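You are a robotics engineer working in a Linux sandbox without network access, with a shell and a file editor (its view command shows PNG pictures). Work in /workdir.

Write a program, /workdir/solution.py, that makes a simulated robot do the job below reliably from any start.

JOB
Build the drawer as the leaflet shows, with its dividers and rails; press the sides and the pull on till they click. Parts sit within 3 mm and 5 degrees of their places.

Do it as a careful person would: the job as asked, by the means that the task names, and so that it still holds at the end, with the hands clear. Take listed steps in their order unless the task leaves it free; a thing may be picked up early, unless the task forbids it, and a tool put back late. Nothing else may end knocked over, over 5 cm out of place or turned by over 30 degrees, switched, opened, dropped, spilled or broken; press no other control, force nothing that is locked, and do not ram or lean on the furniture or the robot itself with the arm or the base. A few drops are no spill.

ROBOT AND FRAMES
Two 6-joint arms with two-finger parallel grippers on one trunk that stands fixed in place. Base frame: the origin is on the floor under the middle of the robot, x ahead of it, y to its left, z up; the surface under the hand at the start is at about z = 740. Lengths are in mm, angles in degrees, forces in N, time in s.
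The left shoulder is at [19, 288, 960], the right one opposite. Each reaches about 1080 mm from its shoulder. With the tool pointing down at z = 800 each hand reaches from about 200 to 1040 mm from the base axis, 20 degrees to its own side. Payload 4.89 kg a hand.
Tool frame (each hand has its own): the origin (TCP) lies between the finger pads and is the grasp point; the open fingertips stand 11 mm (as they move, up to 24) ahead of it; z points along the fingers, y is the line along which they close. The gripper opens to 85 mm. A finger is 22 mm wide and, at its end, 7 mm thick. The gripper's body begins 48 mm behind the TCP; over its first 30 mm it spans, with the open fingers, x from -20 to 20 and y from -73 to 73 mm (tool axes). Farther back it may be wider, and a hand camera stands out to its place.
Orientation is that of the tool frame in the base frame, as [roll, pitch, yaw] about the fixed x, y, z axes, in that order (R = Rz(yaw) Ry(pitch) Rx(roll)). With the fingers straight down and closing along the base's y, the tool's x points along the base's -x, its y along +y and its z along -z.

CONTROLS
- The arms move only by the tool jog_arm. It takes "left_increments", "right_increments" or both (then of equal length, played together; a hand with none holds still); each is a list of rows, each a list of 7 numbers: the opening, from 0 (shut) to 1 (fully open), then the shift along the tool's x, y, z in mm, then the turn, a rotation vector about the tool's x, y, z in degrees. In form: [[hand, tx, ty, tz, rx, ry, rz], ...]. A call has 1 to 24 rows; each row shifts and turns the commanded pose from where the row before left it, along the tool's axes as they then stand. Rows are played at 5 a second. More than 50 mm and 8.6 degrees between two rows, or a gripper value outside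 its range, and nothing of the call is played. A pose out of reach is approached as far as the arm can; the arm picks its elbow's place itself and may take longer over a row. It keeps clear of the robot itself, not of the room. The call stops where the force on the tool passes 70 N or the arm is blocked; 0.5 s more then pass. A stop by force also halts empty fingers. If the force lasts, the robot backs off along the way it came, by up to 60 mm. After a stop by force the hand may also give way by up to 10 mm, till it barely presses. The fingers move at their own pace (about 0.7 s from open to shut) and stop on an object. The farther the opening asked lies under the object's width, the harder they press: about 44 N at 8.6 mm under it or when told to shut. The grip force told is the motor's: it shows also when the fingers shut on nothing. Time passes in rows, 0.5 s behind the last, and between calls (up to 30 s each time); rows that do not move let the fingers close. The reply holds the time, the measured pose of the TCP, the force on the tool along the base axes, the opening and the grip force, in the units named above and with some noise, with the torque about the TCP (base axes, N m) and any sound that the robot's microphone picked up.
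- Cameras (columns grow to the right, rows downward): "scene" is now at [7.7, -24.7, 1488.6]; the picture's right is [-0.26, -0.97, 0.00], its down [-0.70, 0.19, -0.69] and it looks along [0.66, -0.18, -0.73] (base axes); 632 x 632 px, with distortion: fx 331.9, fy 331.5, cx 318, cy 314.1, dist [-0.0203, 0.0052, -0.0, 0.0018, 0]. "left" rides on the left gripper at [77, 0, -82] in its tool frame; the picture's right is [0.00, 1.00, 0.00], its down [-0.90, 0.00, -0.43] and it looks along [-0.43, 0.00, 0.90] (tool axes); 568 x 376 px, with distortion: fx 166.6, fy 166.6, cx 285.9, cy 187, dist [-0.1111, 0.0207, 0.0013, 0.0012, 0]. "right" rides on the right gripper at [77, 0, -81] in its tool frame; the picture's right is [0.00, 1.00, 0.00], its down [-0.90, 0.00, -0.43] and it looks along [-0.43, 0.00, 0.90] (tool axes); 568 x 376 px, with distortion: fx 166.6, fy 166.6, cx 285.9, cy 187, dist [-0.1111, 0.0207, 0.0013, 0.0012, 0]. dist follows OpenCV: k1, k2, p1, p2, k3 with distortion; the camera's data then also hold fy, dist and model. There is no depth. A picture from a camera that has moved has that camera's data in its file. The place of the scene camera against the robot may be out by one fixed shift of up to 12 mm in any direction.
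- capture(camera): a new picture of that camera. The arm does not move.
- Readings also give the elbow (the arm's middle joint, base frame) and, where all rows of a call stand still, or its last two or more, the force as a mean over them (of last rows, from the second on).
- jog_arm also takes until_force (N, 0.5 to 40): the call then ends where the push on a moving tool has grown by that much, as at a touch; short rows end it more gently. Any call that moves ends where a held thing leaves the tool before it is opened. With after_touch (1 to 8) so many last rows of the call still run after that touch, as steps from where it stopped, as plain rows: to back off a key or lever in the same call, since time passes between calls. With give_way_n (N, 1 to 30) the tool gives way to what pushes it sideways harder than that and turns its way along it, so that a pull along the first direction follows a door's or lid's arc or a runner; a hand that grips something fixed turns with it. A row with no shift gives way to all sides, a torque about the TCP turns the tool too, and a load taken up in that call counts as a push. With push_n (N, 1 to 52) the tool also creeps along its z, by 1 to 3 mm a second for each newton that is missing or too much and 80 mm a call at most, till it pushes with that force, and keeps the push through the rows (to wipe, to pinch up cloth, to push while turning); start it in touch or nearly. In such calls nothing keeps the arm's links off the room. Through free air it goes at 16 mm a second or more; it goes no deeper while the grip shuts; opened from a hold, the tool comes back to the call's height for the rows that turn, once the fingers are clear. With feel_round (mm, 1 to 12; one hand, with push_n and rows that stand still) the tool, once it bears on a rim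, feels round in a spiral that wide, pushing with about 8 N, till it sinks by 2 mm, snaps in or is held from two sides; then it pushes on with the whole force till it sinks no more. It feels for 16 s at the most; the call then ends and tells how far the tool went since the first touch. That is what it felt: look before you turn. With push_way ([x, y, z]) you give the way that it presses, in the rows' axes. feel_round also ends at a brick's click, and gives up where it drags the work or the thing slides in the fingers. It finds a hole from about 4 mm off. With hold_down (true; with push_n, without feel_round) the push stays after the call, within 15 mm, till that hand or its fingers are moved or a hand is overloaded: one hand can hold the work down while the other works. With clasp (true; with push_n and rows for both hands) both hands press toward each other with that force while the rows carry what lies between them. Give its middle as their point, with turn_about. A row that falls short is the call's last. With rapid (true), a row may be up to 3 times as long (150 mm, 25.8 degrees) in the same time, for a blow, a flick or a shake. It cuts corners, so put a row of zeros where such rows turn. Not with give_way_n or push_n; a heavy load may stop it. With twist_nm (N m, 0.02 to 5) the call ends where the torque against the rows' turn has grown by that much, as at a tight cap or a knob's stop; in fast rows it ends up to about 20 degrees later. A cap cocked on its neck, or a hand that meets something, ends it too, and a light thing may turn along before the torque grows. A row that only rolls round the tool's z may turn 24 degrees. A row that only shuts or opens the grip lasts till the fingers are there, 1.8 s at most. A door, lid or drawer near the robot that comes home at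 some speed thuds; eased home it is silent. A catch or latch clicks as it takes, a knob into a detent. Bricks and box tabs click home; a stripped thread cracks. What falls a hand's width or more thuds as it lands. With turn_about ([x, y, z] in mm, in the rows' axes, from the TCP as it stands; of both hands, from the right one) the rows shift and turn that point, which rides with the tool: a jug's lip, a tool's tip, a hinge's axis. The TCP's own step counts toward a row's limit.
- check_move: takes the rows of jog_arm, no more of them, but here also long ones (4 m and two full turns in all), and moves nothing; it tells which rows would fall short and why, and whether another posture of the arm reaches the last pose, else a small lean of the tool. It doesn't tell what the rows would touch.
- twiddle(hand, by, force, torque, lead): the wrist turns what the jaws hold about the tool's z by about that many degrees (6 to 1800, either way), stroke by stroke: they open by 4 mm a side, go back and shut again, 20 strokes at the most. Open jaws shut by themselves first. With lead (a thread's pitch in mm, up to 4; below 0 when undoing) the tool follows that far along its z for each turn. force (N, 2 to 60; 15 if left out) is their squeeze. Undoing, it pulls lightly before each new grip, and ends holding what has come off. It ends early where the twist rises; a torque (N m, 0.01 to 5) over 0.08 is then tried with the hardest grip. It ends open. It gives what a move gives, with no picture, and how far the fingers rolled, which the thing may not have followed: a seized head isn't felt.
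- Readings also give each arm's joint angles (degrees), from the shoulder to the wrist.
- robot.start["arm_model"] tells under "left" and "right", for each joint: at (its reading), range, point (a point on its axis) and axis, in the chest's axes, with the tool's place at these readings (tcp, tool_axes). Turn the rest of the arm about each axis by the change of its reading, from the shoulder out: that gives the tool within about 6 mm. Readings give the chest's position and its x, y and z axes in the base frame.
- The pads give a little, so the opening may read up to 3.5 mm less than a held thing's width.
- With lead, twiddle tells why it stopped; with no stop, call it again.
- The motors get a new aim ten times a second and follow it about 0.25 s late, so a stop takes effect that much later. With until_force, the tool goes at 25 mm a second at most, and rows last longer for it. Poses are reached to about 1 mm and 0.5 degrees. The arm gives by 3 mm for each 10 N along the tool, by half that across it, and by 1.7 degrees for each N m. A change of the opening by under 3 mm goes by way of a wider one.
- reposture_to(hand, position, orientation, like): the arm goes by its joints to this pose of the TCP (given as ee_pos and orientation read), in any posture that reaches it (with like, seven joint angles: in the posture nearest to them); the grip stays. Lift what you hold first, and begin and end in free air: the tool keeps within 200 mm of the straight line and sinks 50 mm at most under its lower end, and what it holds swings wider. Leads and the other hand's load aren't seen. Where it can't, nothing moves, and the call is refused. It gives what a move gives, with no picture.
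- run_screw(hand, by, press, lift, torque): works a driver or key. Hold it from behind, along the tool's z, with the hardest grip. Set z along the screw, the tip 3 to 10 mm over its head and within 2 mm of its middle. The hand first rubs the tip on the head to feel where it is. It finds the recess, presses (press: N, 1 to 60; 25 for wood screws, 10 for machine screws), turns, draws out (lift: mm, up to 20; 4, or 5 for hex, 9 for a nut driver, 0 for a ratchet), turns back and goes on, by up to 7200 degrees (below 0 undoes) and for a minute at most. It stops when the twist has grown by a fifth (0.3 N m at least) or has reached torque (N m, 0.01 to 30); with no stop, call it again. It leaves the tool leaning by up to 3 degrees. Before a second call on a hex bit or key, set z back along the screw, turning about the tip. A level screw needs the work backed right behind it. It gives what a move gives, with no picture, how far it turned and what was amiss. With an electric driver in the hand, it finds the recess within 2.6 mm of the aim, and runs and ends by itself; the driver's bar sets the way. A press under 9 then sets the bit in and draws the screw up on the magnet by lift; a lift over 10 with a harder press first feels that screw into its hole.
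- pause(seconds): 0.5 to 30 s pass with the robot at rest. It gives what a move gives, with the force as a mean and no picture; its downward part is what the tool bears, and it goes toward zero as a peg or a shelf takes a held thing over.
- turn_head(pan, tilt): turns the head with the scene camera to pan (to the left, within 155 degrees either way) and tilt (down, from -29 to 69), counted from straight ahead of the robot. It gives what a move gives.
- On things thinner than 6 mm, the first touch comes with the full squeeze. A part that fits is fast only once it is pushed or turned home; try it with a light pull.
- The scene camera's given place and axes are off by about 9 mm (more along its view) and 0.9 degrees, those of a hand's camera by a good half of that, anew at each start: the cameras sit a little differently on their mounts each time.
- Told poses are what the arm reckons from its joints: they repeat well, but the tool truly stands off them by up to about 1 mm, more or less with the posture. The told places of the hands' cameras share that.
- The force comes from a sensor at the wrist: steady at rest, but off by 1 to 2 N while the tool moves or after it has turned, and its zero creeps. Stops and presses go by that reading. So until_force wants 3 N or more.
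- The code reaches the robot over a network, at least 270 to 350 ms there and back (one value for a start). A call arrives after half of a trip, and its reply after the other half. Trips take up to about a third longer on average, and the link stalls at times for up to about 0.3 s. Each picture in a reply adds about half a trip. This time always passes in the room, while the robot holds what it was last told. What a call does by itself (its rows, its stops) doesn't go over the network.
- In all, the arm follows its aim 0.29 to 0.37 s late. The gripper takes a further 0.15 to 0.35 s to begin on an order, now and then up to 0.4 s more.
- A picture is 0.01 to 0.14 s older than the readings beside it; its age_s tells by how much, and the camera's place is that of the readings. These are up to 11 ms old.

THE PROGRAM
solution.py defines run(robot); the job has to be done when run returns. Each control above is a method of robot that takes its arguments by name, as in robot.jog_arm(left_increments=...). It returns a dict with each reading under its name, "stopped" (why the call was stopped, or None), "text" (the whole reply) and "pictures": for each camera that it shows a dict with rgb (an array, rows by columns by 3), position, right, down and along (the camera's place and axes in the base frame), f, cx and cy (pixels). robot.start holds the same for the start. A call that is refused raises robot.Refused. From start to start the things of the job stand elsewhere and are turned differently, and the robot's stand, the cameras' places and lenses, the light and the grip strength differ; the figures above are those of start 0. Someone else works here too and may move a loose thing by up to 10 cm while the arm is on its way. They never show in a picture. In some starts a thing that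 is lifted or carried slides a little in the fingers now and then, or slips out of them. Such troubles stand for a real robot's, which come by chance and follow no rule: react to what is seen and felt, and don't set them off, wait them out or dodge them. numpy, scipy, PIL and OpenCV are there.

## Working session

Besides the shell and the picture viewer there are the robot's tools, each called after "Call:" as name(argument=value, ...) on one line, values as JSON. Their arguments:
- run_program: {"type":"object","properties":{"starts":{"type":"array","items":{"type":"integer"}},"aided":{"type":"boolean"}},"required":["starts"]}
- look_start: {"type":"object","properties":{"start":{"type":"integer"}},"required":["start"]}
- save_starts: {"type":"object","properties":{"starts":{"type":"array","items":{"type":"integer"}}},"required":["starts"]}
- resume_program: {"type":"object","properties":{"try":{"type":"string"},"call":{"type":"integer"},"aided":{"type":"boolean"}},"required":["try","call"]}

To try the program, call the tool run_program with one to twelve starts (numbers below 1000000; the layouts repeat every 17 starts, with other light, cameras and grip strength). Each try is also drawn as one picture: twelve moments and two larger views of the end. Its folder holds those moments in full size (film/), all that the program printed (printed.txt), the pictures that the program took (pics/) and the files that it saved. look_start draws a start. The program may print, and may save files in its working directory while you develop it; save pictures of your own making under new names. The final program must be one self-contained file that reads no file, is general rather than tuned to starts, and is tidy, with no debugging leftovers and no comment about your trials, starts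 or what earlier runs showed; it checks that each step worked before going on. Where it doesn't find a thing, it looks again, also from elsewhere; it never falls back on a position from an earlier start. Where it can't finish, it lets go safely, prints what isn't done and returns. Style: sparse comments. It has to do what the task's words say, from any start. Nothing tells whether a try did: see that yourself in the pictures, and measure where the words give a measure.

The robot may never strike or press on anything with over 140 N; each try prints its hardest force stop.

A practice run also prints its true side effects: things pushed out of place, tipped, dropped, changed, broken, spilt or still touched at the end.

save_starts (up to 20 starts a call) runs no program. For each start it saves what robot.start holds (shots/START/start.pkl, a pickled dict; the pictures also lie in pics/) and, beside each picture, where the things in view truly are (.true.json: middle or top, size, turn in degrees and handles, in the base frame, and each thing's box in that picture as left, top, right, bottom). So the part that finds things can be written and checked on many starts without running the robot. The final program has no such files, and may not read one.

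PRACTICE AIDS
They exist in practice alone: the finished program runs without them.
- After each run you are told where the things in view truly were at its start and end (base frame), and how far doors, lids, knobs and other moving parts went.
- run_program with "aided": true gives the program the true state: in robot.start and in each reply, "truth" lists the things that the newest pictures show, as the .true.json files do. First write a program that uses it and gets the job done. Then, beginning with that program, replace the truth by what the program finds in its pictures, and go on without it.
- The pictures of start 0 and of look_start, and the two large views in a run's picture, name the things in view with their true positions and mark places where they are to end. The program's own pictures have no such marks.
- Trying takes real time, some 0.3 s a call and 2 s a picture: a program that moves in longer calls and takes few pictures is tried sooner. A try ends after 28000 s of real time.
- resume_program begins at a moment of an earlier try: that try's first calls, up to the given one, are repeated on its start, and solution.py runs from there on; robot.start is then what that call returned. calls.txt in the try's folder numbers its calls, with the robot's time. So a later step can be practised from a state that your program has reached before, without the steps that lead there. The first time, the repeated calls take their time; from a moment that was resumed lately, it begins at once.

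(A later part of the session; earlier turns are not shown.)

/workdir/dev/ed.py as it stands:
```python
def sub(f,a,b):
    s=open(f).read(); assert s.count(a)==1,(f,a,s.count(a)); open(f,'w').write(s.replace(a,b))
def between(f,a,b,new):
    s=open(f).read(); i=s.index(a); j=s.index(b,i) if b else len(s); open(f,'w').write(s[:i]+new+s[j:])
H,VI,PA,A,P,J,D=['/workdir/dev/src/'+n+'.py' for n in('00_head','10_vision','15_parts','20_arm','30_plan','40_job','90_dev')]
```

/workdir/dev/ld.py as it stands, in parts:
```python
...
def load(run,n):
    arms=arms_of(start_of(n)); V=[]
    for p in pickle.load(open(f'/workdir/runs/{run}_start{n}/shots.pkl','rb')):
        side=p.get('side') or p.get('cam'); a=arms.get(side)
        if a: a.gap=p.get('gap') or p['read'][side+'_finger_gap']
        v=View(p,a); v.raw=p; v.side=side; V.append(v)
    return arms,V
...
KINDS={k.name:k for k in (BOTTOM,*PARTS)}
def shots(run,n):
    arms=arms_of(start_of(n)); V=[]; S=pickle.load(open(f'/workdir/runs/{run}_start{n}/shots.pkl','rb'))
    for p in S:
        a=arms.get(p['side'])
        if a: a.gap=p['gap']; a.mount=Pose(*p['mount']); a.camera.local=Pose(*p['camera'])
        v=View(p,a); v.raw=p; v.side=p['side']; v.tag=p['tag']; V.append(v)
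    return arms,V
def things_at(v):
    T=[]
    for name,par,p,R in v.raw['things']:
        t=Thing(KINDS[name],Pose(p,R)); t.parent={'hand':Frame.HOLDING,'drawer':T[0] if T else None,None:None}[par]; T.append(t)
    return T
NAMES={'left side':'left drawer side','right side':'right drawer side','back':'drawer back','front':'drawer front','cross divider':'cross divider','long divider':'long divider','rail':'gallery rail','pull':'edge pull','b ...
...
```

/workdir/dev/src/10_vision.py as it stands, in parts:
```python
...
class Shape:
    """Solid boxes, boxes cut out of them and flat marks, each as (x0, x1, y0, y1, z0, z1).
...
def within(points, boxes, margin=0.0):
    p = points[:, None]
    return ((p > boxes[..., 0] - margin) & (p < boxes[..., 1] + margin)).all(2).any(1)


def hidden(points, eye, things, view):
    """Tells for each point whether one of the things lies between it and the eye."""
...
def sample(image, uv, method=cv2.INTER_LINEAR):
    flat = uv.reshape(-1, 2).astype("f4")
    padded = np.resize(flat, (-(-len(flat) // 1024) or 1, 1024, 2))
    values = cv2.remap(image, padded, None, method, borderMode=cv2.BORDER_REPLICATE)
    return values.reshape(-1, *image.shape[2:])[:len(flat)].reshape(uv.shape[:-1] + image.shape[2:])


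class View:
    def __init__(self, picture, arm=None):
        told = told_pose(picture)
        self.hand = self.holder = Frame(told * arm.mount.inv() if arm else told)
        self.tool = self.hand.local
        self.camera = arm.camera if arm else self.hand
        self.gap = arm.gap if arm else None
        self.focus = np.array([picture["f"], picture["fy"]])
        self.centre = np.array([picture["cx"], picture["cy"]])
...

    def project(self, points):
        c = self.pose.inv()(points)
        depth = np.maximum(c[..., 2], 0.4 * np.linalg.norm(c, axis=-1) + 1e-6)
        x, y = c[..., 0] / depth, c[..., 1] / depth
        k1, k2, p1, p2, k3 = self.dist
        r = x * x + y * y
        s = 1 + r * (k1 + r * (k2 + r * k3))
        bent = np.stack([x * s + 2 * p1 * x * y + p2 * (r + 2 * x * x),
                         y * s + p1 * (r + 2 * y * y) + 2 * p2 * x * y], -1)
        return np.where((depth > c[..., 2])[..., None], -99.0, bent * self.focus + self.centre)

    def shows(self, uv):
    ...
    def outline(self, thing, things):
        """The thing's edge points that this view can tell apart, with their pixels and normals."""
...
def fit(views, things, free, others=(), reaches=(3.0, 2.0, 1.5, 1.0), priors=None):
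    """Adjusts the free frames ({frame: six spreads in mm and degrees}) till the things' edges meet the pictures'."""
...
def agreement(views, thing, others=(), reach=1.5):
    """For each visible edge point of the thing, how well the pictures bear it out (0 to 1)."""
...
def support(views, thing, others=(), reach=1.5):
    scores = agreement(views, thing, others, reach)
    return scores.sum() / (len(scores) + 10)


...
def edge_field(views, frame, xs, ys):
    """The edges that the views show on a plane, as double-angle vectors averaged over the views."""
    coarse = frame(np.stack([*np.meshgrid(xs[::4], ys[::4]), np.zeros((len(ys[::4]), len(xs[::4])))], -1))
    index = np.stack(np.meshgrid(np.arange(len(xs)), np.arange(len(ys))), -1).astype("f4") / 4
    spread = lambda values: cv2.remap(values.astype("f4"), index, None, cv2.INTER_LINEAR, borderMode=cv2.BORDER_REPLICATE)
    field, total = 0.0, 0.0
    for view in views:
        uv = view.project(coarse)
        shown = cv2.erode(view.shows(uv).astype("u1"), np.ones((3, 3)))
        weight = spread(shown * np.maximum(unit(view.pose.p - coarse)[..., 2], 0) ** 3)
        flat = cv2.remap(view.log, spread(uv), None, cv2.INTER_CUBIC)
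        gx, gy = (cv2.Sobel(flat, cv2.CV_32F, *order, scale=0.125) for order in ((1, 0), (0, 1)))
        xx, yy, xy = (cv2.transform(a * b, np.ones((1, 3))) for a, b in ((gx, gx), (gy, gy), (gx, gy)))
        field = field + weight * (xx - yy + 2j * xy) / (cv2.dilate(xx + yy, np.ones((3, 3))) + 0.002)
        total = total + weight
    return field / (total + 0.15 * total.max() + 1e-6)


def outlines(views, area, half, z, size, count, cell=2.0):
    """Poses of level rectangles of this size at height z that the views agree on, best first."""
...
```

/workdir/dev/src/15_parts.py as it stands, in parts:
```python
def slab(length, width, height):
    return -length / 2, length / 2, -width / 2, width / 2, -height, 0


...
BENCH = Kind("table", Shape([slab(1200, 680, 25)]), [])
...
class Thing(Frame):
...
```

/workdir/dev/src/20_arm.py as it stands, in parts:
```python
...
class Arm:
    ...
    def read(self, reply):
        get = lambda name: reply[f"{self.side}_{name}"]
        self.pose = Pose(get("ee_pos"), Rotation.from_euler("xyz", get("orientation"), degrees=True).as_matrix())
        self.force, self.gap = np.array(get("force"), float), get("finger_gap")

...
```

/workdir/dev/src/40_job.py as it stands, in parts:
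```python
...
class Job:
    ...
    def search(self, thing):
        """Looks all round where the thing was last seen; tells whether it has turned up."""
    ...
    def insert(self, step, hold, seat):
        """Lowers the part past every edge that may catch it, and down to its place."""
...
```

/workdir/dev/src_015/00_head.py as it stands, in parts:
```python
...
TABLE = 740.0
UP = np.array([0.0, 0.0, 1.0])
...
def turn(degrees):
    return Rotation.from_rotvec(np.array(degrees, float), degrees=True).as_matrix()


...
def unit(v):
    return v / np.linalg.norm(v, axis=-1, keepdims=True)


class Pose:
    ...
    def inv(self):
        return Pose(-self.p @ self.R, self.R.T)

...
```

Call:
run_program(starts=[13,16,2,3,7,8,10,14], aided=true)

```text
start 13: the program ran to its end; ended at 514 s after 258 calls; force stops 0; side effects: drawer pull was dropped, not set down; drawer back was dropped, not set down; drawer side r was dropped, not set down; drawer side l was dropped, not set down; drawer cross1 was dropped, not set down; picture: runs/018_start13/film.png
truly, at the start (base frame, mm): drawer bottom middle [658.0, -121.0, 754.0], turned -94.0 degrees; drawer back middle [699.0, -373.0, 799.0], turned -6.0 degrees; drawer front middle [693.0, -435.0, 816.0], turned -6.0 degrees; cross divider middle [652.0, 129.0, 779.0], turned -7.0 degrees; long divider middle [664.0, 221.0, 779.0], turned -7.0 degrees; cross divider middle [658.0, 175.0, 779.0], turned -7.0 degrees; long divider middle [670.0, 266.0, 779.0], turned -7.0 degrees; gallery rail middle [878.0, 80.0, 749.0], turned 2.0 degrees; gallery rail middle [882.0, -355.0, 749.0], turned -2.0 degrees; left drawer side middle [666.0, 350.0, 777.0], turned -95.0 degrees; right drawer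 side middle [705.0, -309.0, 786.0], turned -96.0 degrees; edge pull middle [841.0, -125.0, 749.0], turned -98.0 degrees; board rack middle [699.0, -377.0, 753.0], turned -96.0 degrees; board rack middle [658.0, 173.0, 753.0], turned -97.0 degrees
truly, at the end (base frame, mm): drawer bottom middle [658.0, -121.0, 754.0], turned -94.0 degrees; drawer back middle [696.0, -368.0, 799.0], turned -11.0 degrees; drawer front middle [662.0, -467.0, 778.0], turned -7.0 degrees; cross divider middle [671.0, 78.0, 778.0], turned 2.0 degrees; long divider middle [664.0, 222.0, 779.0], turned -7.0 degrees; cross divider middle [570.0, 152.0, 771.0], turned -16.0 degrees; long divider middle [668.0, 267.0, 779.0], turned -7.0 degrees; gallery rail middle [877.0, 149.0, 749.0], turned 2.0 degrees; gallery rail middle [799.0, -178.0, 776.0], turned 45.0 degrees; left drawer side middle [668.0, 353.0, 777.0], turned -95.0 degrees; right drawer side middle [646.0, -173.0, 766.0], turned -46.0 degrees; edge pull middle [847.0, -116.0, 749.0], turned -47.0 degrees; drawer leaflet middle [1005.0, -112.0, 873.0], turned -90.0 degrees; board rack middle [658.0, 174.0, 753.0], turned -97.0 degrees; board rack middle [697.0, -367.0, 753.0], turned -101.0 degrees

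start 16: the program ran to its end; ended at 461 s after 234 calls; force stops 0; side effects: drawer side l was dropped, not set down; drawer front was dropped, not set down; drawer back was dropped, not set down; drawer cross2 was dropped, not set down; drawer long2 was dropped, not set down; picture: runs/018_start16/film.png
truly, at the start (base frame, mm): drawer bottom middle [681.0, -213.0, 754.0], turned -85.0 degrees; drawer back middle [679.0, -507.0, 799.0], turned -12.0 degrees; drawer front middle [666.0, -567.0, 816.0], turned -12.0 degrees; cross divider middle [643.0, 91.0, 779.0], turned -6.0 degrees; long divider middle [653.0, 182.0, 779.0], turned -6.0 degrees; cross divider middle [648.0, 136.0, 779.0], turned -6.0 degrees; long divider middle [658.0, 228.0, 779.0], turned -6.0 degrees; gallery rail middle [867.0, -31.0, 749.0], turned 3.0 degrees; gallery rail middle [887.0, -512.0, 749.0], turned 175.0 degrees; left drawer side middle [638.0, 38.0, 786.0], turned -96.0 degrees; right drawer side middle [726.0, -687.0, 777.0], turned 106.0 degrees; edge pull middle [902.0, -269.0, 749.0], turned -104.0 degrees; board rack middle [678.0, -510.0, 753.0], turned -102.0 degrees; board rack middle [648.0, 134.0, 753.0], turned -96.0 degrees; drawer leaflet middle [1064.0, -252.0, 873.0], turned -87.0 degrees
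truly, at the end (base frame, mm): drawer bottom middle [681.0, -213.0, 754.0], turned -85.0 degrees; drawer back middle [786.0, -451.0, 772.0], turned -31.0 degrees; drawer front middle [662.0, -565.0, 816.0], turned -13.0 degrees; cross divider middle [711.0, -92.0, 769.0], turned 49.0 degrees; long divider middle [652.0, 182.0, 779.0], turned -6.0 degrees; cross divider middle [646.0, 136.0, 779.0], turned -6.0 degrees; long divider middle [657.0, 228.0, 779.0], turned -6.0 degrees; gallery rail middle [869.0, -31.0, 749.0], turned 3.0 degrees; gallery rail middle [887.0, -512.0, 749.0], turned 175.0 degrees; left drawer side middle [642.0, 37.0, 786.0], turned -96.0 degrees; right drawer side middle [726.0, -687.0, 777.0], turned 106.0 degrees; edge pull middle [829.0, -267.0, 757.0], turned -92.0 degrees; drawer leaflet middle [1064.0, -252.0, 873.0], turned -87.0 degrees; board rack middle [648.0, 134.0, 753.0], turned -96.0 degrees

start 2: the program ran to its end; ended at 494 s after 250 calls; force stops 0; side effects: drawer cross1 was dropped, not set down; drawer pull was dropped, not set down; drawer cross2 was dropped, not set down; drawer rail2 was dropped, not set down; drawer front was dropped, not set down; drawer side r was dropped, not set down; picture: runs/018_start2/film.png
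truly, at the start (base frame, mm): drawer bottom middle [678.0, -168.0, 754.0], turned -178.0 degrees; drawer back middle [713.0, -550.0, 799.0], turned -17.0 degrees; drawer front middle [695.0, -610.0, 816.0], turned -17.0 degrees; cross divider middle [702.0, 75.0, 779.0], turned 7.0 degrees; long divider middle [691.0, 166.0, 779.0], turned 7.0 degrees; cross divider middle [697.0, 120.0, 779.0], turned 7.0 degrees; long divider middle [685.0, 212.0, 779.0], turned 7.0 degrees; gallery rail middle [900.0, 18.0, 749.0], turned 9.0 degrees; gallery rail middle [958.0, -332.0, 749.0], turned 2.0 degrees; left drawer side middle [709.0, 22.0, 786.0], turned -83.0 degrees; right drawer side middle [685.0, -341.0, 777.0], turned -94.0 degrees; edge pull middle [897.0, -216.0, 749.0], turned -98.0 degrees; board rack middle [697.0, 118.0, 753.0], turned -83.0 degrees; board rack middle [712.0, -554.0, 753.0], turned -107.0 degrees
truly, at the end (base frame, mm): drawer bottom middle [678.0, -168.0, 754.0], turned -178.0 degrees; drawer back middle [713.0, -551.0, 799.0], turned -17.0 degrees; drawer front middle [670.0, -609.0, 825.0], turned -15.0 degrees; cross divider middle [701.0, 72.0, 779.0], turned 7.0 degrees; long divider middle [688.0, 165.0, 779.0], turned 7.0 degrees; cross divider middle [681.0, -28.0, 758.0], turned 5.0 degrees; long divider middle [678.0, 114.0, 771.0], turned 12.0 degrees; gallery rail middle [796.0, -50.0, 805.0], turned 4.0 degrees; gallery rail middle [952.0, -328.0, 749.0], turned 2.0 degrees; left drawer side middle [710.0, 22.0, 786.0], turned -83.0 degrees; right drawer side middle [685.0, -340.0, 777.0], turned -93.0 degrees; edge pull middle [856.0, -179.0, 749.0], turned -83.0 degrees; drawer leaflet middle [1082.0, -240.0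, 873.0], turned -90.0 degrees; board rack middle [697.0, 118.0, 753.0], turned -83.0 degrees

start 3: the program ran to its end; ended at 553 s after 270 calls; force stops 0; side effects: drawer cross2 was dropped, not set down; drawer cross1 was dropped, not set down; drawer pull was dropped, not set down; drawer side l was dropped, not set down; drawer long1 was dropped, not set down; drawer long2 was dropped, not set down; picture: runs/018_start3/film.png
truly, at the start (base frame, mm): drawer bottom middle [680.0, -111.0, 754.0], turned -99.0 degrees; drawer back middle [698.0, -432.0, 799.0], turned 1.0 degrees; drawer front middle [699.0, -494.0, 816.0], turned 1.0 degrees; cross divider middle [692.0, 137.0, 779.0], turned 1.0 degrees; long divider middle [691.0, 229.0, 779.0], turned 1.0 degrees; cross divider middle [691.0, 183.0, 779.0], turned 1.0 degrees; long divider middle [690.0, 275.0, 779.0], turned 1.0 degrees; gallery rail middle [885.0, 64.0, 749.0], turned 10.0 degrees; gallery rail middle [905.0, -410.0, 749.0], turned 11.0 degrees; left drawer side middle [693.0, 84.0, 786.0], turned -89.0 degrees; right drawer side middle [696.0, -367.0, 786.0], turned -89.0 degrees; edge pull middle [896.0, -182.0, 749.0], turned -71.0 degrees; board rack middle [691.0, 181.0, 753.0], turned -89.0 degrees
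truly, at the end (base frame, mm): drawer bottom middle [680.0, -111.0, 754.0], turned -99.0 degrees; drawer back middle [718.0, -425.0, 773.0], turned -2.0 degrees; drawer front middle [654.0, -382.0, 816.0], turned -6.0 degrees; cross divider middle [689.0, 137.0, 779.0], turned 1.0 degrees; long divider middle [686.0, 160.0, 779.0], turned -1.0 degrees; cross divider middle [689.0, 183.0, 779.0], turned 1.0 degrees; long divider middle [691.0, 275.0, 779.0], turned 1.0 degrees; gallery rail middle [883.0, 62.0, 749.0], turned 10.0 degrees; gallery rail middle [841.0, -301.0, 759.0], turned 54.0 degrees; left drawer side middle [692.0, 84.0, 786.0], turned -89.0 degrees; right drawer side middle [695.0, -350.0, 786.0], turned -94.0 degrees; edge pull middle [747.0, -200.0, 775.0], turned -24.0 degrees; drawer leaflet middle [1072.0, -128.0, 873.0], turned -91.0 degrees; board rack middle [692.0, 181.0, 753.0], turned -89.0 degrees

start 7: the program ran to its end; ended at 517 s after 264 calls; force stops 0; side effects: drawer long1 was dropped, not set down; drawer cross2 was dropped, not set down; drawer back was dropped, not set down; drawer pull was dropped, not set down; drawer long2 was dropped, not set down; drawer side l was dropped, not set down; picture: runs/018_start7/film.png
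truly, at the start (base frame, mm): drawer bottom middle [712.0, -250.0, 754.0], turned 6.0 degrees; drawer back middle [750.0, -505.0, 799.0], turned 0.0 degrees; drawer front middle [817.0, -666.0, 807.0], turned 3.0 degrees; cross divider middle [716.0, 87.0, 779.0], turned -2.0 degrees; long divider middle [719.0, 179.0, 779.0], turned -2.0 degrees; cross divider middle [717.0, 133.0, 779.0], turned -2.0 degrees; long divider middle [720.0, 225.0, 779.0], turned -2.0 degrees; gallery rail middle [875.0, 39.0, 749.0], turned -1.0 degrees; gallery rail middle [910.0, -385.0, 749.0], turned 177.0 degrees; left drawer side middle [689.0, -48.0, 777.0], turned -88.0 degrees; right drawer side middle [750.0, -440.0, 786.0], turned -90.0 degrees; edge pull middle [935.0, -121.0, 749.0], turned -89.0 degrees; board rack middle [750.0, -509.0, 753.0], turned -90.0 degrees; board rack middle [717.0, 131.0, 753.0], turned -92.0 degrees
truly, at the end (base frame, mm): drawer bottom middle [712.0, -250.0, 754.0], turned 6.0 degrees; drawer back middle [695.0, -478.0, 801.0], turned 0.0 degrees; drawer front middle [784.0, -677.0, 757.0], turned 2.0 degrees; cross divider middle [716.0, 87.0, 779.0], turned -2.0 degrees; long divider middle [687.0, -111.0, 760.0], turned -18.0 degrees; cross divider middle [717.0, 133.0, 779.0], turned -2.0 degrees; long divider middle [716.0, 197.0, 771.0], turned -2.0 degrees; gallery rail middle [854.0, -154.0, 745.0], turned -166.0 degrees; gallery rail middle [899.0, -366.0, 745.0], turned -140.0 degrees; left drawer side middle [688.0, -16.0, 763.0], turned -90.0 degrees; right drawer side middle [744.0, -433.0, 797.0], turned -85.0 degrees; edge pull middle [972.0, -155.0, 763.0], turned -96.0 degrees; drawer leaflet middle [1115.0, -244.0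, 873.0], turned -90.0 degrees; board rack middle [717.0, 131.0, 753.0], turned -92.0 degrees

start 8: the program ran to its end; ended at 504 s after 257 calls; force stops 0; side effects: drawer cross1 was dropped, not set down; drawer side r was dropped, not set down; drawer long2 was dropped, not set down; picture: runs/018_start8/film.png
truly, at the start (base frame, mm): drawer bottom middle [722.0, -254.0, 754.0], turned -98.0 degrees; drawer back middle [767.0, -544.0, 799.0], turned 2.0 degrees; drawer front middle [726.0, -750.0, 807.0], turned -19.0 degrees; cross divider middle [701.0, 17.0, 779.0], turned 8.0 degrees; long divider middle [688.0, 108.0, 779.0], turned 8.0 degrees; cross divider middle [695.0, 63.0, 779.0], turned 8.0 degrees; long divider middle [682.0, 154.0, 779.0], turned 8.0 degrees; gallery rail middle [907.0, -76.0, 749.0], turned -5.0 degrees; gallery rail middle [981.0, -515.0, 749.0], turned 173.0 degrees; left drawer side middle [714.0, -70.0, 777.0], turned 92.0 degrees; right drawer side middle [765.0, -479.0, 786.0], turned -88.0 degrees; edge pull middle [949.0, -302.0, 749.0], turned -102.0 degrees; board rack middle [695.0, 61.0, 753.0], turned -82.0 degrees; board rack middle [768.0, -548.0, 753.0], turned -88.0 degrees
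truly, at the end (base frame, mm): drawer bottom middle [722.0, -254.0, 754.0], turned -98.0 degrees; drawer back middle [752.0, -376.0, 787.0], turned -21.0 degrees; drawer front middle [727.0, -751.0, 807.0], turned -19.0 degrees; cross divider middle [796.0, -249.0, 778.0], turned 90.0 degrees; long divider middle [711.0, -223.0, 777.0], turned -5.0 degrees; cross divider middle [694.0, 64.0, 779.0], turned 8.0 degrees; long divider middle [677.0, 154.0, 779.0], turned 8.0 degrees; gallery rail middle [771.0, -132.0, 786.0], turned -82.0 degrees; gallery rail middle [987.0, -516.0, 749.0], turned 174.0 degrees; left drawer side middle [718.0, -92.0, 768.0], turned 85.0 degrees; right drawer side middle [710.0, -323.0, 766.0], turned 79.0 degrees; edge pull middle [977.0, -311.0, 749.0], turned -99.0 degrees; drawer leaflet middle [1118.0, -355.0, 873.0], turned -92.0 degrees; board rack middle [695.0, 62.0, 753.0], turned -82.0 degrees; board rack middle [768.0, -547.0, 753.0], turned -88.0 degrees

start 10: the program ran to its end; ended at 537 s after 270 calls; force stops 0; side effects: drawer back on the floor; drawer cross1 was dropped, not set down; drawer long2 was dropped, not set down; drawer back was dropped, not set down; drawer cross2 was dropped, not set down; drawer side r was dropped, not set down; picture: runs/018_start10/film.png
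truly, at the start (base frame, mm): drawer bottom middle [665.0, -196.0, 754.0], turned 96.0 degrees; drawer back middle [638.0, -472.0, 799.0], turned 1.0 degrees; drawer front middle [670.0, -690.0, 807.0], turned -155.0 degrees; cross divider middle [712.0, 56.0, 779.0], turned 6.0 degrees; long divider middle [701.0, 147.0, 779.0], turned 6.0 degrees; cross divider middle [707.0, 101.0, 779.0], turned 6.0 degrees; long divider middle [696.0, 193.0, 779.0], turned 6.0 degrees; gallery rail middle [899.0, 122.0, 749.0], turned 173.0 degrees; gallery rail middle [869.0, -442.0, 749.0], turned 167.0 degrees; left drawer side middle [718.0, 3.0, 786.0], turned -84.0 degrees; right drawer side middle [636.0, -407.0, 786.0], turned -89.0 degrees; edge pull middle [878.0, -162.0, 749.0], turned -92.0 degrees; board rack middle [707.0, 99.0, 753.0], turned -84.0 degrees; board rack middle [638.0, -476.0, 753.0], turned -89.0 degrees
truly, at the end (base frame, mm): drawer bottom middle [665.0, -197.0, 754.0], turned 96.0 degrees; drawer back middle [371.0, -443.0, 6.0], turned -9.0 degrees; drawer front middle [670.0, -689.0, 807.0], turned -155.0 degrees; cross divider middle [722.0, -96.0, 766.0], turned 23.0 degrees; long divider middle [702.0, 147.0, 779.0], turned 6.0 degrees; cross divider middle [742.0, -76.0, 782.0], turned 48.0 degrees; long divider middle [693.0, 192.0, 779.0], turned 7.0 degrees; gallery rail middle [894.0, 117.0, 749.0], turned 174.0 degrees; gallery rail middle [870.0, -442.0, 749.0], turned 167.0 degrees; left drawer side middle [725.0, -20.0, 772.0], turned -84.0 degrees; right drawer side middle [646.0, -406.0, 786.0], turned -89.0 degrees; edge pull middle [875.0, -162.0, 749.0], turned -99.0 degrees; drawer leaflet middle [1046.0, -290.0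, 873.0], turned -83.0 degrees; board rack middle [707.0, 100.0, 753.0], turned -84.0 degrees

start 14: the program ran to its end; ended at 526 s after 257 calls; force stops 0; side effects: drawer long1 was dropped, not set down; drawer cross2 was dropped, not set down; drawer side r was dropped, not set down; drawer cross1 was dropped, not set down; drawer front was dropped, not set down; drawer back was dropped, not set down; picture: runs/018_start14/film.png
truly, at the start (base frame, mm): drawer bottom middle [715.0, -144.0, 754.0], turned -89.0 degrees; drawer back middle [778.0, -454.0, 799.0], turned 12.0 degrees; drawer front middle [714.0, -627.0, 807.0], turned -4.0 degrees; cross divider middle [746.0, 97.0, 779.0], turned 0.0 degrees; long divider middle [746.0, 189.0, 779.0], turned 0.0 degrees; cross divider middle [746.0, 143.0, 779.0], turned 0.0 degrees; long divider middle [746.0, 235.0, 779.0], turned 0.0 degrees; gallery rail middle [920.0, 52.0, 749.0], turned 2.0 degrees; gallery rail middle [922.0, -401.0, 749.0], turned -1.0 degrees; left drawer side middle [760.0, 336.0, 777.0], turned 83.0 degrees; right drawer side middle [764.0, -390.0, 786.0], turned -78.0 degrees; edge pull middle [905.0, -167.0, 749.0], turned 95.0 degrees; board rack middle [746.0, 141.0, 753.0], turned -90.0 degrees
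truly, at the end (base frame, mm): drawer bottom middle [714.0, -143.0, 754.0], turned -88.0 degrees; drawer back middle [808.0, -455.0, 773.0], turned -9.0 degrees; drawer front middle [709.0, -599.0, 807.0], turned 11.0 degrees; cross divider middle [775.0, -43.0, 768.0], turned 42.0 degrees; long divider middle [746.0, 189.0, 779.0], turned 0.0 degrees; cross divider middle [745.0, 140.0, 779.0], turned 0.0 degrees; long divider middle [742.0, 158.0, 777.0], turned 0.0 degrees; gallery rail middle [900.0, 15.0, 745.0], turned -19.0 degrees; gallery rail middle [938.0, -401.0, 745.0], turned 179.0 degrees; left drawer side middle [761.0, 336.0, 777.0], turned 83.0 degrees; right drawer side middle [739.0, -336.0, 750.0], turned 116.0 degrees; edge pull middle [839.0, -181.0, 765.0], turned 105.0 degrees; drawer leaflet middle [1073.0, -109.0, 873.0], turned -82.0 degrees; board rack middle [746.0, 141.0, 753.0], turned -90.0 degrees; board rack middle [779.0, -458.0, 753.0], turned -78.0 degrees
```

```bash
cd /workdir; cat > dev/t9.py <<'E'
exec(open('/workdir/dev/ld.py').read())
def cases(run='018',starts=(13,16,2,3,7,8,10,14)):
    for n in starts:
        arms,V=shots(run,n)
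        for m,d in enumerate(pickle.load(open(f'/workdir/runs/{run}_start{n}/drops.pkl','rb'))):
            a,b=d['shots']; W=V[a:b]; nm=NAMES[d['kind']]
            pre=[x for v in V[:a] for x in (v.raw['truth'] or [])]
            now={tuple(x['centre']):x for v in W for x in v.raw['truth'] if x['name']==nm}
            before={tuple(x['centre']) for v in V[a-3:a] for x in v.raw['truth'] if x['name']==nm and np.linalg.norm(np.array(x['centre'])[:2]-d['origin'][0][:2])>15}
            L=[x for c,x in now.items() if not any(np.linalg.norm(np.array(c)-o)<3 for o in before)] or list(now.values())
            x=min(L,key=lambda x:np.linalg.norm(np.array(x['centre'])[:2]-d['at'][0][:2])) if L else None
            yield n,m,d,W,x
E
python3 - <<'E'
exec(open('/workdir/dev/t9.py').read())
import collections
R=collections.defaultdict(list)
for n,m,d,W,x in cases():
    moved=np.linalg.norm((d['at'][0]-d['origin'][0])[:2]); 
    R['rise' if moved<12 else 'across'].append('%d.%d %s %d:%s'%(n,m,d['kind'].split()[0],d['at'][0][2]-d['origin'][0][2],'%d'%x['tilt'] if x else '-'))
for k in R: print(k,len(R[k]),'; '.join(R[k]))
E
```

```text
rise 27 13.0 left 190:0; 13.2 back 181:0; 13.5 long 115:0; 13.6 long 148:0; 16.0 left 181:0; 16.4 long 115:0; 16.5 long 182:0; 2.0 left 115:0; 2.2 cross 182:0; 2.4 long 114:0; 3.0 left 182:0; 3.1 right 181:0; 3.3 cross 181:0; 3.4 cross 180:0; 7.0 left 183:67; 7.3 cross 110:0; 8.0 left 116:69; 8.4 cross 142:0; 8.7 front 149:0; 10.5 long 142:0; 10.6 long 173:0; 10.7 front 149:0; 10.8 rail 126:0; 10.10 pull 47:0; 14.0 left 147:0; 14.4 cross 174:0; 14.9 pull 167:180
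across 55 13.1 right 181:90; 13.3 cross 183:21; 13.4 cross 181:90; 13.7 front 57:107; 13.8 rail 49:18; 13.9 pull 165:180; 16.1 back 182:92; 16.2 cross 182:110; 16.3 cross 181:0; 16.6 front 173:0; 16.7 rail 104:0; 16.8 pull 107:22; 2.1 right 191:0; 2.3 cross 181:80; 2.5 long 181:90; 2.6 front 147:9; 2.7 rail 140:0; 2.8 rail 138:20; 2.9 pull 167:0; 3.2 back 182:64; 3.5 long 181:0; 3.6 long 182:0; 3.7 front 57:59; 3.8 rail 50:7; 3.9 rail 49:0; 3.10 pull 167:152; 7.1 right 173:7; 7.2 back 173:40; 7.4 cross 173:0; 7.5 long 174:89; 7.6 long 175:90; 7.7 front 183:90; 7.8 rail 165:90; 7.9 rail 164:90; 7.10 pull 165:90; 8.1 right 168:90; 8.2 back 174:15; 8.3 cross 174:90; 8.5 long 174:88; 8.6 long 172:0; 8.8 rail 50:9; 8.9 pull 48:180; 10.0 left 172:62; 10.1 right 172:9; 10.2 back 174:90; 10.3 cross 173:103; 10.4 cross 174:101; 10.9 rail 51:0; 14.1 right 173:63; 14.2 back 173:90; 14.3 cross 173:110; 14.5 long 173:25; 14.6 long 174:0; 14.7 front 184:0; 14.8 rail 48:90
```

```bash
cd /workdir; cat > dev/src/17_stray.py <<'E'


def strokes(view, things):
    """The straight edges in a picture that none of the things accounts for, each as the rays to its two ends."""
    grey = np.clip((view.log.mean(2) - 3.2) * 104, 0, 255).astype("u1")
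    ends = cv2.createLineSegmentDetector(scale=1.0, quant=1.2).detect(grey)[0].reshape(-1, 2, 2).astype(float)
    ends = ends[(np.linalg.norm(ends[:, 1] - ends[:, 0], axis=1) > 12) & view.shows(ends.mean(1))]
    known = np.zeros(grey.shape, "u1")
    for thing in things:
        for u, v in view.outline(thing, things)[1].round().astype(int):
            cv2.circle(known, (u, v), 2, 1, -1)
    ends = ends[sample(known, np.linspace(ends[:, 0], ends[:, 1], 12), cv2.INTER_NEAREST).mean(0) < 0.7]
    lens = np.array([[view.focus[0], 0, view.centre[0]], [0, view.focus[1], view.centre[1]], [0, 0, 1]])
    flat = cv2.undistortPointsIter(ends.reshape(-1, 1, 2), lens, np.array(view.dist), None, None, (cv2.TERM_CRITERIA_COUNT, 30, 0))
    return unit(np.insert(flat.reshape(-1, 2, 2), 2, 1.0, axis=2)) @ view.pose.R.T


def traced_in(view, points, tangents):
    """How clearly the view shows an edge running along each tangent (-1 to 1), and where it can tell."""
    uv = view.project(points)
    t = unit(view.project(points + tangents) - uv + 1e-9)
    grain, shown = sample(view.grain, uv), view.shows(uv)
    return shown * (grain[..., 0] * (t[..., 1] ** 2 - t[..., 0] ** 2) - 2 * grain[..., 1] * t[..., 0] * t[..., 1]), shown


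def lines(views, things, bench, count):
    """The clearest straight edges above the table, each as its middle and its direction."""
    found, rays = [], [strokes(view, things) for view in views]
    for (one, a), (two, b) in itertools.combinations(zip(views, rays), 2):
        base = two.pose.p - one.pose.p
        planes = [unit(np.cross(r[:, 0], r[:, 1])) for r in (a, b)]
        i, j = np.nonzero(np.abs(planes[0] @ planes[1].T) < 0.985)
        first, second, a, b = planes[0][i], planes[1][j], a[i], b[j]
        way = unit(np.cross(first, second))
        depth_a = (second @ base)[:, None] / (a * second[:, None]).sum(2)
        depth_b = -(first @ base)[:, None] / (b * first[:, None]).sum(2)
        a, b = one.pose.p + a * depth_a[..., None], two.pose.p + b * depth_b[..., None]
        spans = np.sort([(ends * way[:, None]).sum(2) for ends in (a, b)])
        low, high = spans[..., 0].max(0), spans[..., 1].min(0)
        middle = a[:, 0] + way * ((low + high) / 2 - (a[:, 0] * way).sum(1))[:, None]
        keep = (np.minimum(depth_a, depth_b).min(1) > 80) & (high - low > 20) & (np.abs(way[:, 2]) < 0.6)
        keep &= within(bench.pose.inv()(middle), np.array([[[-600, 600], [-340, 380], [-4, 200]]]))
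        found.append(np.stack([middle, way], 1)[keep])
    found = np.concatenate(found)
    points = found[:, :1] + found[:, 1:] * np.linspace(-50, 50, 11)[:, None]
    scores = sum(traced_in(view, points, found[:, 1:])[0] for view in views).mean(1)
    best = []
    while len(best) < count and scores.max(initial=0) > 0:
        middle, way = found[scores.argmax()]
        best.append((middle, way))
        gap = found[:, 0] - middle
        scores[(np.linalg.norm(np.cross(gap, way), axis=1) < 4) & (np.abs(gap @ way) < 120) & (np.abs(found[:, 1] @ way) > 0.997)] = 0
    return best


def screen(views, size, middles, axes):
    """A quick rating of many poses of a plain box: edges along its outline and none across its broad face."""
    box = Shape([slab(*size)])
    local, tangents, faces = box.points[::5] + (0, 0, size[2] / 2), box.tangents[::5], box.faces[::5]
    face = np.array([(x, 0, z) for x in np.linspace(-0.4, 0.4, 6) for z in (-0.25, 0.0, 0.25)]) * size
    place = lambda vectors: np.einsum("nij,mj->nmi", axes, vectors, optimize=True)
    points, ways, inside = place(local) + middles[:, None], place(tangents), place(face) + middles[:, None]
    total = weight = across = 0.0
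    for view in views:
        eye = np.einsum("nij,ni->nj", axes, view.pose.p - middles)[:, None] - local
        facing = ((eye[:, :, None] * faces).sum(3) < 0).any(2)
        clear, shown = traced_in(view, points, ways)
        total, weight = total + (clear * facing).sum(1), weight + (shown * facing).sum(1)
        across = across + np.linalg.norm(sample(view.grain, view.project(inside)), axis=2).mean(1) / len(views)
    return total / (weight + 20) - 0.3 * across * (size[2] > 30)


def boxes_on(views, size, edges, count):
    """Likely poses of a box with one of its long edges on one of these lines, best first."""
    middles, axes = [], []
    rolls = np.array([turn((roll, 0, 0)) for roll in range(0, 360, 8)])
    for (middle, way), side in itertools.product(edges, (0.5, -0.5)):
        across = unit(np.cross(UP, way))
        axes.append(np.stack([way, across, np.cross(way, across)], 1) @ rolls)
        middles.append(middle + axes[-1] @ (0, side * size[1], -size[2] / 2))
    middles, axes = np.concatenate(middles), np.concatenate(axes)
    keep = middles[:, 2] - np.abs(axes[:, 2, 1:]) @ size[1:] / 2 > TABLE - 6
    for shifts, kept in (((-0.3, 0, 0.3), 300), (np.arange(-0.24, 0.25, 0.02), count)):
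        middles, axes = middles[keep], axes[keep]
        scores = np.array([screen(views, size, middles + axes[..., 0] * shift * size[0], axes) for shift in shifts])
        middles = middles + axes[..., 0] * np.array(shifts)[scores.argmax(0), None] * size[0]
        keep = np.argsort(-scores.max(0))[:300]
    poses = []
    for pose in (Pose(middles[k], axes[k]) for k in keep):
        if len(poses) < count and not any(np.linalg.norm(pose.p - other.p) < 7 for other in poses):
            poses.append(pose)
    return [pose * Pose((0, 0, size[2] / 2)) for pose in poses]
E
python3 - <<'E'
exec(open('/workdir/dev/ed.py').read())
sub(VI,'''    def project(self, points):''','''    @functools.cached_property
    def grain(self):
        """The picture's edges as double-angle vectors."""
        return cv2.GaussianBlur(doubled(self.log), (0, 0), 0.9)

    def project(self, points):''')
sub(VI,'''class View:''','''def doubled(image):
    gx, gy = (cv2.Sobel(image, cv2.CV_32F, *order, scale=0.125) for order in ((1, 0), (0, 1)))
    xx, yy, xy = (cv2.transform(a * b, np.ones((1, 3))) for a, b in ((gx, gx), (gy, gy), (gx, gy)))
    return np.stack([xx - yy, 2 * xy], -1) / (cv2.dilate(xx + yy, np.ones((3, 3))) + 0.002)[..., None]


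class View:''')
between(VI,'        gx, gy = (cv2.Sobel(flat','        total = total + weight','''        field = field + weight * (doubled(flat) @ (1, 1j))
''')
E
cat > dev/t10.py <<'E'
exec(open('/workdir/dev/t9.py').read())
import re
def bench_of(n,run='018'):
    m=re.search(r'bench \[(.*?)\]',open(f'/workdir/runs/{run}_start{n}/log.txt').read()); return Thing(BENCH,Pose.flat(*[float(x) for x in m.group(1).split()]))
def centre(t): return t.pose((0,{'left side':-3,'right side':3,'front':8}.get(t.kind.name,0),-t.shape.size[2]/2))
def tilt(t): return np.degrees(np.arccos(np.clip(t.pose.R[2,2],-1,1)))
E
python3 - <<'E'
exec(open('/workdir/dev/t10.py').read())
for n,m,d,W,x in cases(starts=(13,7)):
    if not x: continue
    t0=time.time(); kind=KINDS[d['kind']]; K=things_at(W[0]); L=lines(W,K,bench_of(n),60); t1=time.time()
    P=boxes_on(W,kind.shape.size,L,30)
    e=[np.linalg.norm(p((0,0,-kind.shape.size[2]/2))-x['centre']) for p in P]
    print(n,m,kind.name,x['tilt'],'rank',next((i for i,v in enumerate(e) if v<10),None),'min %.0f'%min(e),'%.1f %.1f s'%(t1-t0,time.time()-t1))
E
```

```text
13 0 left side 0 rank None min 17 0.7 3.4 s
13 1 right side 90 rank 0 min 0 0.6 4.0 s
13 2 back 0 rank None min 213 0.7 3.6 s
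13 3 cross divider 21 rank 1 min 1 0.8 3.1 s
13 4 cross divider 90 rank 0 min 3 0.7 3.4 s
13 5 long divider 0 rank 15 min 8 0.7 3.4 s
13 6 long divider 0 rank None min 115 0.8 3.5 s
13 7 front 107 rank 4 min 7 0.6 4.5 s
13 8 rail 18 rank 0 min 1 1.0 3.0 s
13 9 pull 180 rank 6 min 3 0.7 2.3 s
7 0 left side 67 rank 4 min 6 0.9 3.7 s
7 1 right side 7 rank None min 311 0.7 4.0 s
7 2 back 40 rank 2 min 3 1.0 3.5 s
7 3 cross divider 0 rank None min 96 1.0 3.1 s
7 4 cross divider 0 rank 2 min 2 0.8 2.8 s
7 5 long divider 89 rank 0 min 1 0.9 3.3 s
7 6 long divider 90 rank 1 min 2 0.8 2.7 s
7 7 front 90 rank 0 min 3 0.5 3.6 s
7 8 rail 90 rank None min 11 0.6 2.8 s
7 9 rail 90 rank 0 min 2 0.8 2.6 s
7 10 pull 90 rank None min 51 0.8 2.2 s
```

```bash
cd /workdir; cat > dev/t11.py <<'E'
exec(open('/workdir/dev/t10.py').read())
def faces_of(kind):
    size=kind.shape.size; wide=1 if size[2]>size[1] else 2
    p=np.array([(x,s*.51,z) if wide==1 else (x,z,s*.51) for x in np.linspace(-.42,.42,9) for z in (-.3,0,.3) for s in (1,-1)]+[(x,0,s*.51) if wide==1 else (x,s*.51,0) for x in np.linspace(-.42,.42,9) for s in(1,-1)])
    return (p-(0,0,.5))*size
OUT=[]
for n,m,d,W,x in cases(starts=eval(sys.argv[1])):
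    if not x: continue
    t0=time.time(); kind=KINDS[d['kind']]; K=things_at(W[0]); size=kind.shape.size; L=lines(W,K,bench_of(n),100)
    P=boxes_on(W,size,L,30); spot=Pose((*d['at'][0][:2],740))
    P+=[p for z in kind.tops for p in outlines(W,spot,(250,250),z,size,4)]
    rows=[]
    for k,p in enumerate(P):
        t=Thing(kind,p); t.shape=Shape([slab(*size)]); fit(W,[t],{t:(6,3,3,4,2,2)},K,(3,2,1.2))
        pts=t.pose(faces_of(kind)); col=[];ed=[]
        for v in W:
            uv=v.project(pts); ok=v.shows(uv)&~hidden(pts,v.pose.p,[t,*K],v); col.append(sample(v.rgb,uv[ok])); ed.append(np.linalg.norm(sample(v.grain,uv[ok&(np.arange(len(pts))<54)]),axis=-1))
        rows.append(dict(pose=(t.pose.p,t.pose.R),k=k,sup=support(W,t,K),each=[support([v],t,K) for v in W],n=len(agreement(W,t,K)),col=np.concatenate(col),ed=np.concatenate(ed),
            err=np.linalg.norm(t.pose((0,0,-size[2]/2))-x['centre']),tilt=tilt(t),low=t.pose(t.shape.points)[:,2].min(),
            inside=max([within(o.pose.inv()(t.pose(t.shape.points)),o.shape.boxes[:1],1).mean() for o in K])))
    OUT.append(dict(n=n,m=m,kind=kind.name,x=x,rows=rows,grey=d['grey'],at=d['at']))
pickle.dump(OUT,open('/tmp/c%s.pkl'%sys.argv[2],'wb'))
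E
(OMP_NUM_THREADS=1 python3 dev/t11.py "(13,16,2,3)" a & OMP_NUM_THREADS=1 python3 dev/t11.py "(7,8,10,14)" b; wait); python3 - <<'E'
exec(open('/workdir/dev/ld.py').read())
C=pickle.load(open('/tmp/ca.pkl','rb'))+pickle.load(open('/tmp/cb.pkl','rb'))
for c in sorted(C,key=lambda c:c['kind']):
    tol={'front':11,'left side':7,'right side':7}.get(c['kind'],5)
    good=[r for r in c['rows'] if r['err']<tol and min(abs(r['tilt']-c['x']['tilt']),abs(180-r['tilt']-c['x']['tilt']))<9]; bad=[r for r in c['rows'] if r['err']>tol+6 and r['inside']<.1]
    f=lambda r:'s%.2f e%.2f '%(r['sup'],r['ed'].mean() if len(r['ed']) else 0)+('%5.2f %5.2f %5.2f'%(lambda l:(np.exp(l[1]),l[0]-l[1],l[2]-l[1]))(np.log((np.median(r['col'],0)+4)/c['grey'])) if len(r['col']) else '')
    g=max(good,key=lambda r:r['sup']) if good else None; b=max(bad,key=lambda r:r['sup'])
    print('%2d.%-2d'%(c['n'],c['m']),c['kind'][:5],'%3d'%c['x']['tilt'],f(g)+' k%d'%g['k'] if g else 'NONE %d'%min(r['err'] for r in c['rows']),'|',f(b),'d%d'%b['err'] if not g or b['sup']>g['sup']-.05 else '')
E
```

```text
Still running in the background as job /tmp/bash_jobs.1000/0588c0a6767a (pid 5302).
```

```bash
cat /tmp/bash_jobs.1000/0588c0a6767a/stdout; tail -3 /tmp/bash_jobs.1000/0588c0a6767a/stderr
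```

```text
13.2  back   0 s0.70 e0.28  0.57  0.08 -0.09 k30 | s0.58 e0.30  0.45  0.14 -0.15 
16.1  back  92 s0.81 e0.12  1.31 -0.00  0.02 k1 | s0.67 e0.26  0.21 -0.05 -0.11 
 3.2  back  64 s0.83 e0.09  0.90  0.01 -0.04 k0 | s0.67 e0.22  0.31 -0.08 -0.01 
 7.2  back  40 s0.73 e0.22  0.98  0.04 -0.05 k2 | s0.61 e0.18  0.64  0.00  0.01 
 8.2  back  15 s0.76 e0.13  0.64  0.04 -0.07 k0 | s0.64 e0.19  0.43 -0.02  0.10 
10.2  back  90 NONE 790 | s0.54 e0.05  0.79  0.00  0.02 d1004
14.2  back  90 s0.79 e0.14  0.82  0.06 -0.07 k0 | s0.56 e0.20  0.47  0.00 -0.01 
13.3  cross  21 s0.69 e0.28  0.57  0.24 -0.32 k9 | s0.55 e0.27  0.72 -0.06 -0.33 
13.4  cross  90 s0.59 e0.09  0.88  0.21 -0.37 k0 | s0.56 e0.24  0.36 -0.13  0.18 d180
16.2  cross 110 s0.73 e0.19  0.69  0.29 -0.47 k0 | s0.54 e0.52  1.06  0.04 -0.11 
16.3  cross   0 s0.73 e0.30  0.28  0.38 -0.55 k32 | s0.70 e0.12  0.76  0.29 -0.37 d237
 2.2  cross   0 s0.63 e0.38  0.29  0.37 -0.55 k32 | s0.54 e0.32  0.15  0.36 -0.49 
 2.3  cross  80 s0.67 e0.14  0.79  0.24 -0.35 k4 | s0.67 e0.39  0.50  0.24 -0.31 d105
 3.3  cross   0 s0.76 e0.39  0.29  0.33 -0.52 k30 | s0.67 e0.40  0.72  0.12 -0.14 
 3.4  cross   0 s0.70 e0.41  0.34  0.30 -0.46 k0 | s0.70 e0.36  0.21  0.44 -0.56 d47
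 7.3  cross   0 s0.69 e0.34  0.30  0.33 -0.50 k3 | s0.49 e0.29  0.18  0.18 -0.00 
 7.4  cross   0 s0.69 e0.33  0.25  0.36 -0.61 k31 | s0.67 e0.34  0.27  0.36 -0.60 d46
 8.3  cross  90 s0.57 e0.20  0.52  0.26 -0.31 k0 | s0.49 e0.15  1.15  0.02 -0.04 
 8.4  cross   0 s0.71 e0.32  0.22  0.43 -0.53 k32 | s0.65 e0.21  0.67  0.31 -0.44 
10.3  cross 103 s0.67 e0.18  0.70  0.21 -0.39 k0 | s0.69 e0.00  1.07  0.10 -0.23 d247
10.4  cross 101 s0.65 e0.18  0.47  0.28 -0.45 k0 | s0.46 e0.35  0.29 -0.15 -0.02 
14.3  cross 110 s0.79 e0.14  0.68  0.28 -0.36 k1 | s0.64 e0.17  0.40 -0.16  0.22 
14.4  cross   0 s0.66 e0.32  0.58  0.35 -0.42 k4 | s0.57 e0.19  0.37  0.10 -0.05 
13.7  front 107 s0.66 e0.21  0.57  0.05 -0.10 k5 | s0.60 e0.13  0.95  0.05 -0.10 
16.6  front   0 s0.67 e0.22  0.33  0.12 -0.14 k30 | s0.73 e0.11  1.02  0.04 -0.06 d427
 2.6  front   9 s0.63 e0.24  0.39  0.17 -0.15 k8 | s0.44 e0.49  0.43 -0.06  0.08 
 3.7  front  59 s0.74 e0.07  0.86  0.06 -0.09 k0 | s0.72 e0.13  0.87  0.02 -0.00 d399
 7.7  front  90 s0.79 e0.21  0.64  0.03  0.01 k1 | s0.49 e0.12  0.68 -0.04  0.02 
 8.7  front   0 s0.70 e0.24  0.40  0.07 -0.03 k34 | s0.53 e0.22  0.38  0.04  0.03 
10.7  front   0 s0.66 e0.28  0.62  0.04 -0.04 k34 | s0.55 e0.17  0.45  0.08 -0.12 
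14.7  front   0 s0.66 e0.34  0.62  0.01 -0.06 k5 | s0.55 e0.33  0.59  0.01 -0.01 
13.0  left    0 s0.60 e0.32  0.30 -0.10  0.12 k8 | s0.65 e0.22  0.95  0.05 -0.08 d543
16.0  left    0 s0.58 e0.23  0.14  0.09  0.03 k30 | s0.78 e0.22  1.14  0.03 -0.04 d410
 2.0  left    0 s0.58 e0.32  0.20  0.26  0.08 k30 | s0.56 e0.36  0.44  0.14 -0.28 d174
 3.0  left    0 s0.61 e0.34  0.28 -0.02  0.07 k30 | s0.58 e0.30  0.22  0.12 -0.22 d468
 7.0  left   67 s0.57 e0.29  0.27 -0.03  0.03 k0 | s0.64 e0.25  0.23  0.13 -0.21 d450
 8.0  left   69 s0.60 e0.26  0.31 -0.05  0.09 k1 | s0.69 e0.20  0.27  0.08 -0.14 d403
10.0  left   62 NONE 107 | s0.65 e0.35  0.23  0.09 -0.27 d412
14.0  left    0 s0.63 e0.22  0.36 -0.05  0.18 k34 | s0.59 e0.53  0.68 -0.05  0.14 d246
13.5  long    0 s0.66 e0.41  0.55  0.11 -0.23 k30 | s0.65 e0.12  0.88  0.18 -0.30 d148
13.6  long    0 s0.61 e0.34  0.70  0.14 -0.27 k31 | s0.67 e0.39  0.51  0.11 -0.21 d45
16.4  long    0 s0.74 e0.37  0.32  0.25 -0.30 k31 | s0.67 e0.11  0.71  0.10 -0.36 
16.5  long    0 s0.77 e0.36  0.37  0.18 -0.19 k30 | s0.76 e0.38  0.30  0.19 -0.29 d47
 2.4  long    0 s0.67 e0.37  0.65  0.18 -0.29 k0 | s0.60 e0.40  0.25  0.39 -0.62 
 2.5  long   90 s0.68 e0.19  1.00  0.10 -0.23 k0 | s0.69 e0.34  0.64  0.18 -0.30 d51
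 3.5  long    0 s0.73 e0.43  0.44  0.12 -0.26 k31 | s0.62 e0.38  0.39  0.26 -0.40 
 3.6  long    0 s0.63 e0.37  0.34  0.25 -0.33 k33 | s0.66 e0.39  0.72  0.11 -0.22 d115
 7.5  long   89 s0.70 e0.17  0.90  0.14 -0.26 k0 | s0.67 e0.33  0.36  0.39 -0.55 d199
 7.6  long   90 s0.74 e0.16  0.85  0.15 -0.25 k1 | s0.66 e0.36  0.24  0.36 -0.59 
 8.5  long   88 s0.71 e0.16  0.41  0.13 -0.27 k0 | s0.50 e0.42  0.42 -0.07  0.01 
 8.6  long    0 s0.77 e0.35  0.46  0.20 -0.28 k1 | s0.77 e0.13  1.01  0.12 -0.27 d376
10.5  long    0 s0.69 e0.34  0.31  0.21 -0.40 k31 | s0.81 e0.18  1.07  0.01 -0.04 d604
10.6  long    0 s0.72 e0.37  0.31  0.18 -0.34 k0 | s0.68 e0.28  0.26  0.30 -0.54 d44
14.5  long   25 NONE 10 | s0.57 e0.17  0.37  0.10 -0.04 d484
14.6  long    0 s0.70 e0.35  0.45  0.21 -0.25 k30 | s0.60 e0.42  0.63  0.16 -0.19 
13.9  pull 180 s0.55 e0.31  0.15 -0.05  0.01 k31 | s0.43 e0.34  0.40 -0.05 -0.04 
16.8  pull  22 s0.59 e0.12  0.08  0.10  0.02 k0 | s0.47 e0.20  1.18  0.02 -0.04 
 2.9  pull   0 s0.68 e0.12  0.17  0.05  0.02 k30 | s0.52 e0.47  0.61  0.03 -0.05 
 3.10 pull 152 s0.64 e0.27  0.07  0.02  0.04 k0 | s0.69 e0.35  0.50  0.26 -0.39 d387
 7.10 pull  90 s0.64 e0.17  0.06 -0.17  0.18 k0 | s0.53 e0.28  0.34  0.41 -0.68 
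 8.9  pull 180 s0.64 e0.29  0.10 -0.07  0.17 k30 | s0.54 e0.35  0.12 -0.09  0.17 
10.10 pull   0 s0.65 e0.16  0.15 -0.15  0.07 k0 | s0.46 e0.19  0.53  0.26 -0.41 
14.9  pull 180 s0.56 e0.29  0.16  0.05 -0.03 k5 | s0.51 e0.29  0.45  0.32 -0.43 
13.8  rail  18 s0.69 e0.38  0.42 -0.08  0.03 k0 | s0.62 e0.37  0.90  0.06 -0.13 
16.7  rail   0 s0.76 e0.43  0.35 -0.14  0.12 k30 | s0.69 e0.20  1.01  0.01 -0.00 
 2.7  rail   0 s0.68 e0.49  0.40 -0.03  0.02 k30 | s0.70 e0.60  0.58  0.02 -0.04 d21
 2.8  rail  20 NONE 133 | s0.59 e0.33  0.45  0.20 -0.36 d150
 3.8  rail   7 s0.67 e0.40  0.53 -0.06  0.01 k0 | s0.62 e0.45  0.42  0.15 -0.00 
 3.9  rail   0 s0.80 e0.51  0.56 -0.07  0.06 k2 | s0.69 e0.47  0.43  0.10 -0.24 
 7.8  rail  90 NONE 6 | s0.64 e0.17  0.80 -0.02  0.04 d12
 7.9  rail  90 s0.81 e0.17  0.93 -0.02  0.03 k2 | s0.69 e0.22  0.92 -0.03  0.02 
 8.8  rail   9 s0.73 e0.36  0.42 -0.01 -0.05 k0 | s0.59 e0.37  0.44 -0.03 -0.01 
10.8  rail   0 s0.73 e0.52  0.46 -0.05  0.06 k30 | s0.61 e0.51  0.57 -0.06  0.04 
10.9  rail   0 s0.69 e0.41  0.37 -0.10  0.09 k30 | s0.57 e0.51  0.51 -0.07  0.08 
14.8  rail  90 NONE 2 | s0.62 e0.32  0.08  0.40 -0.26 d436
13.1  right  90 s0.70 e0.12  0.57 -0.05  0.05 k2 | s0.54 e0.42  0.16  0.22 -0.21 
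 2.1  right   0 s0.56 e0.25  0.20 -0.17  0.18 k3 | s0.66 e0.25  0.33 -0.08  0.10 d370
 3.1  right   0 s0.65 e0.30  0.21  0.09 -0.05 k2 | s0.74 e0.22  0.34 -0.06  0.11 d453
 7.1  right   7 NONE 10 | s0.61 e0.21  0.61 -0.00  0.01 d423
 8.1  right  90 s0.65 e0.15  0.53 -0.01  0.05 k0 | s0.58 e0.24  0.40 -0.01  0.11 
10.1  right   9 NONE 52 | s0.63 e0.22  0.54 -0.02  0.02 d403
14.1  right  63 s0.62 e0.27  0.30 -0.02  0.00 k2 | s0.57 e0.16  1.10  0.01 -0.05 d304
```

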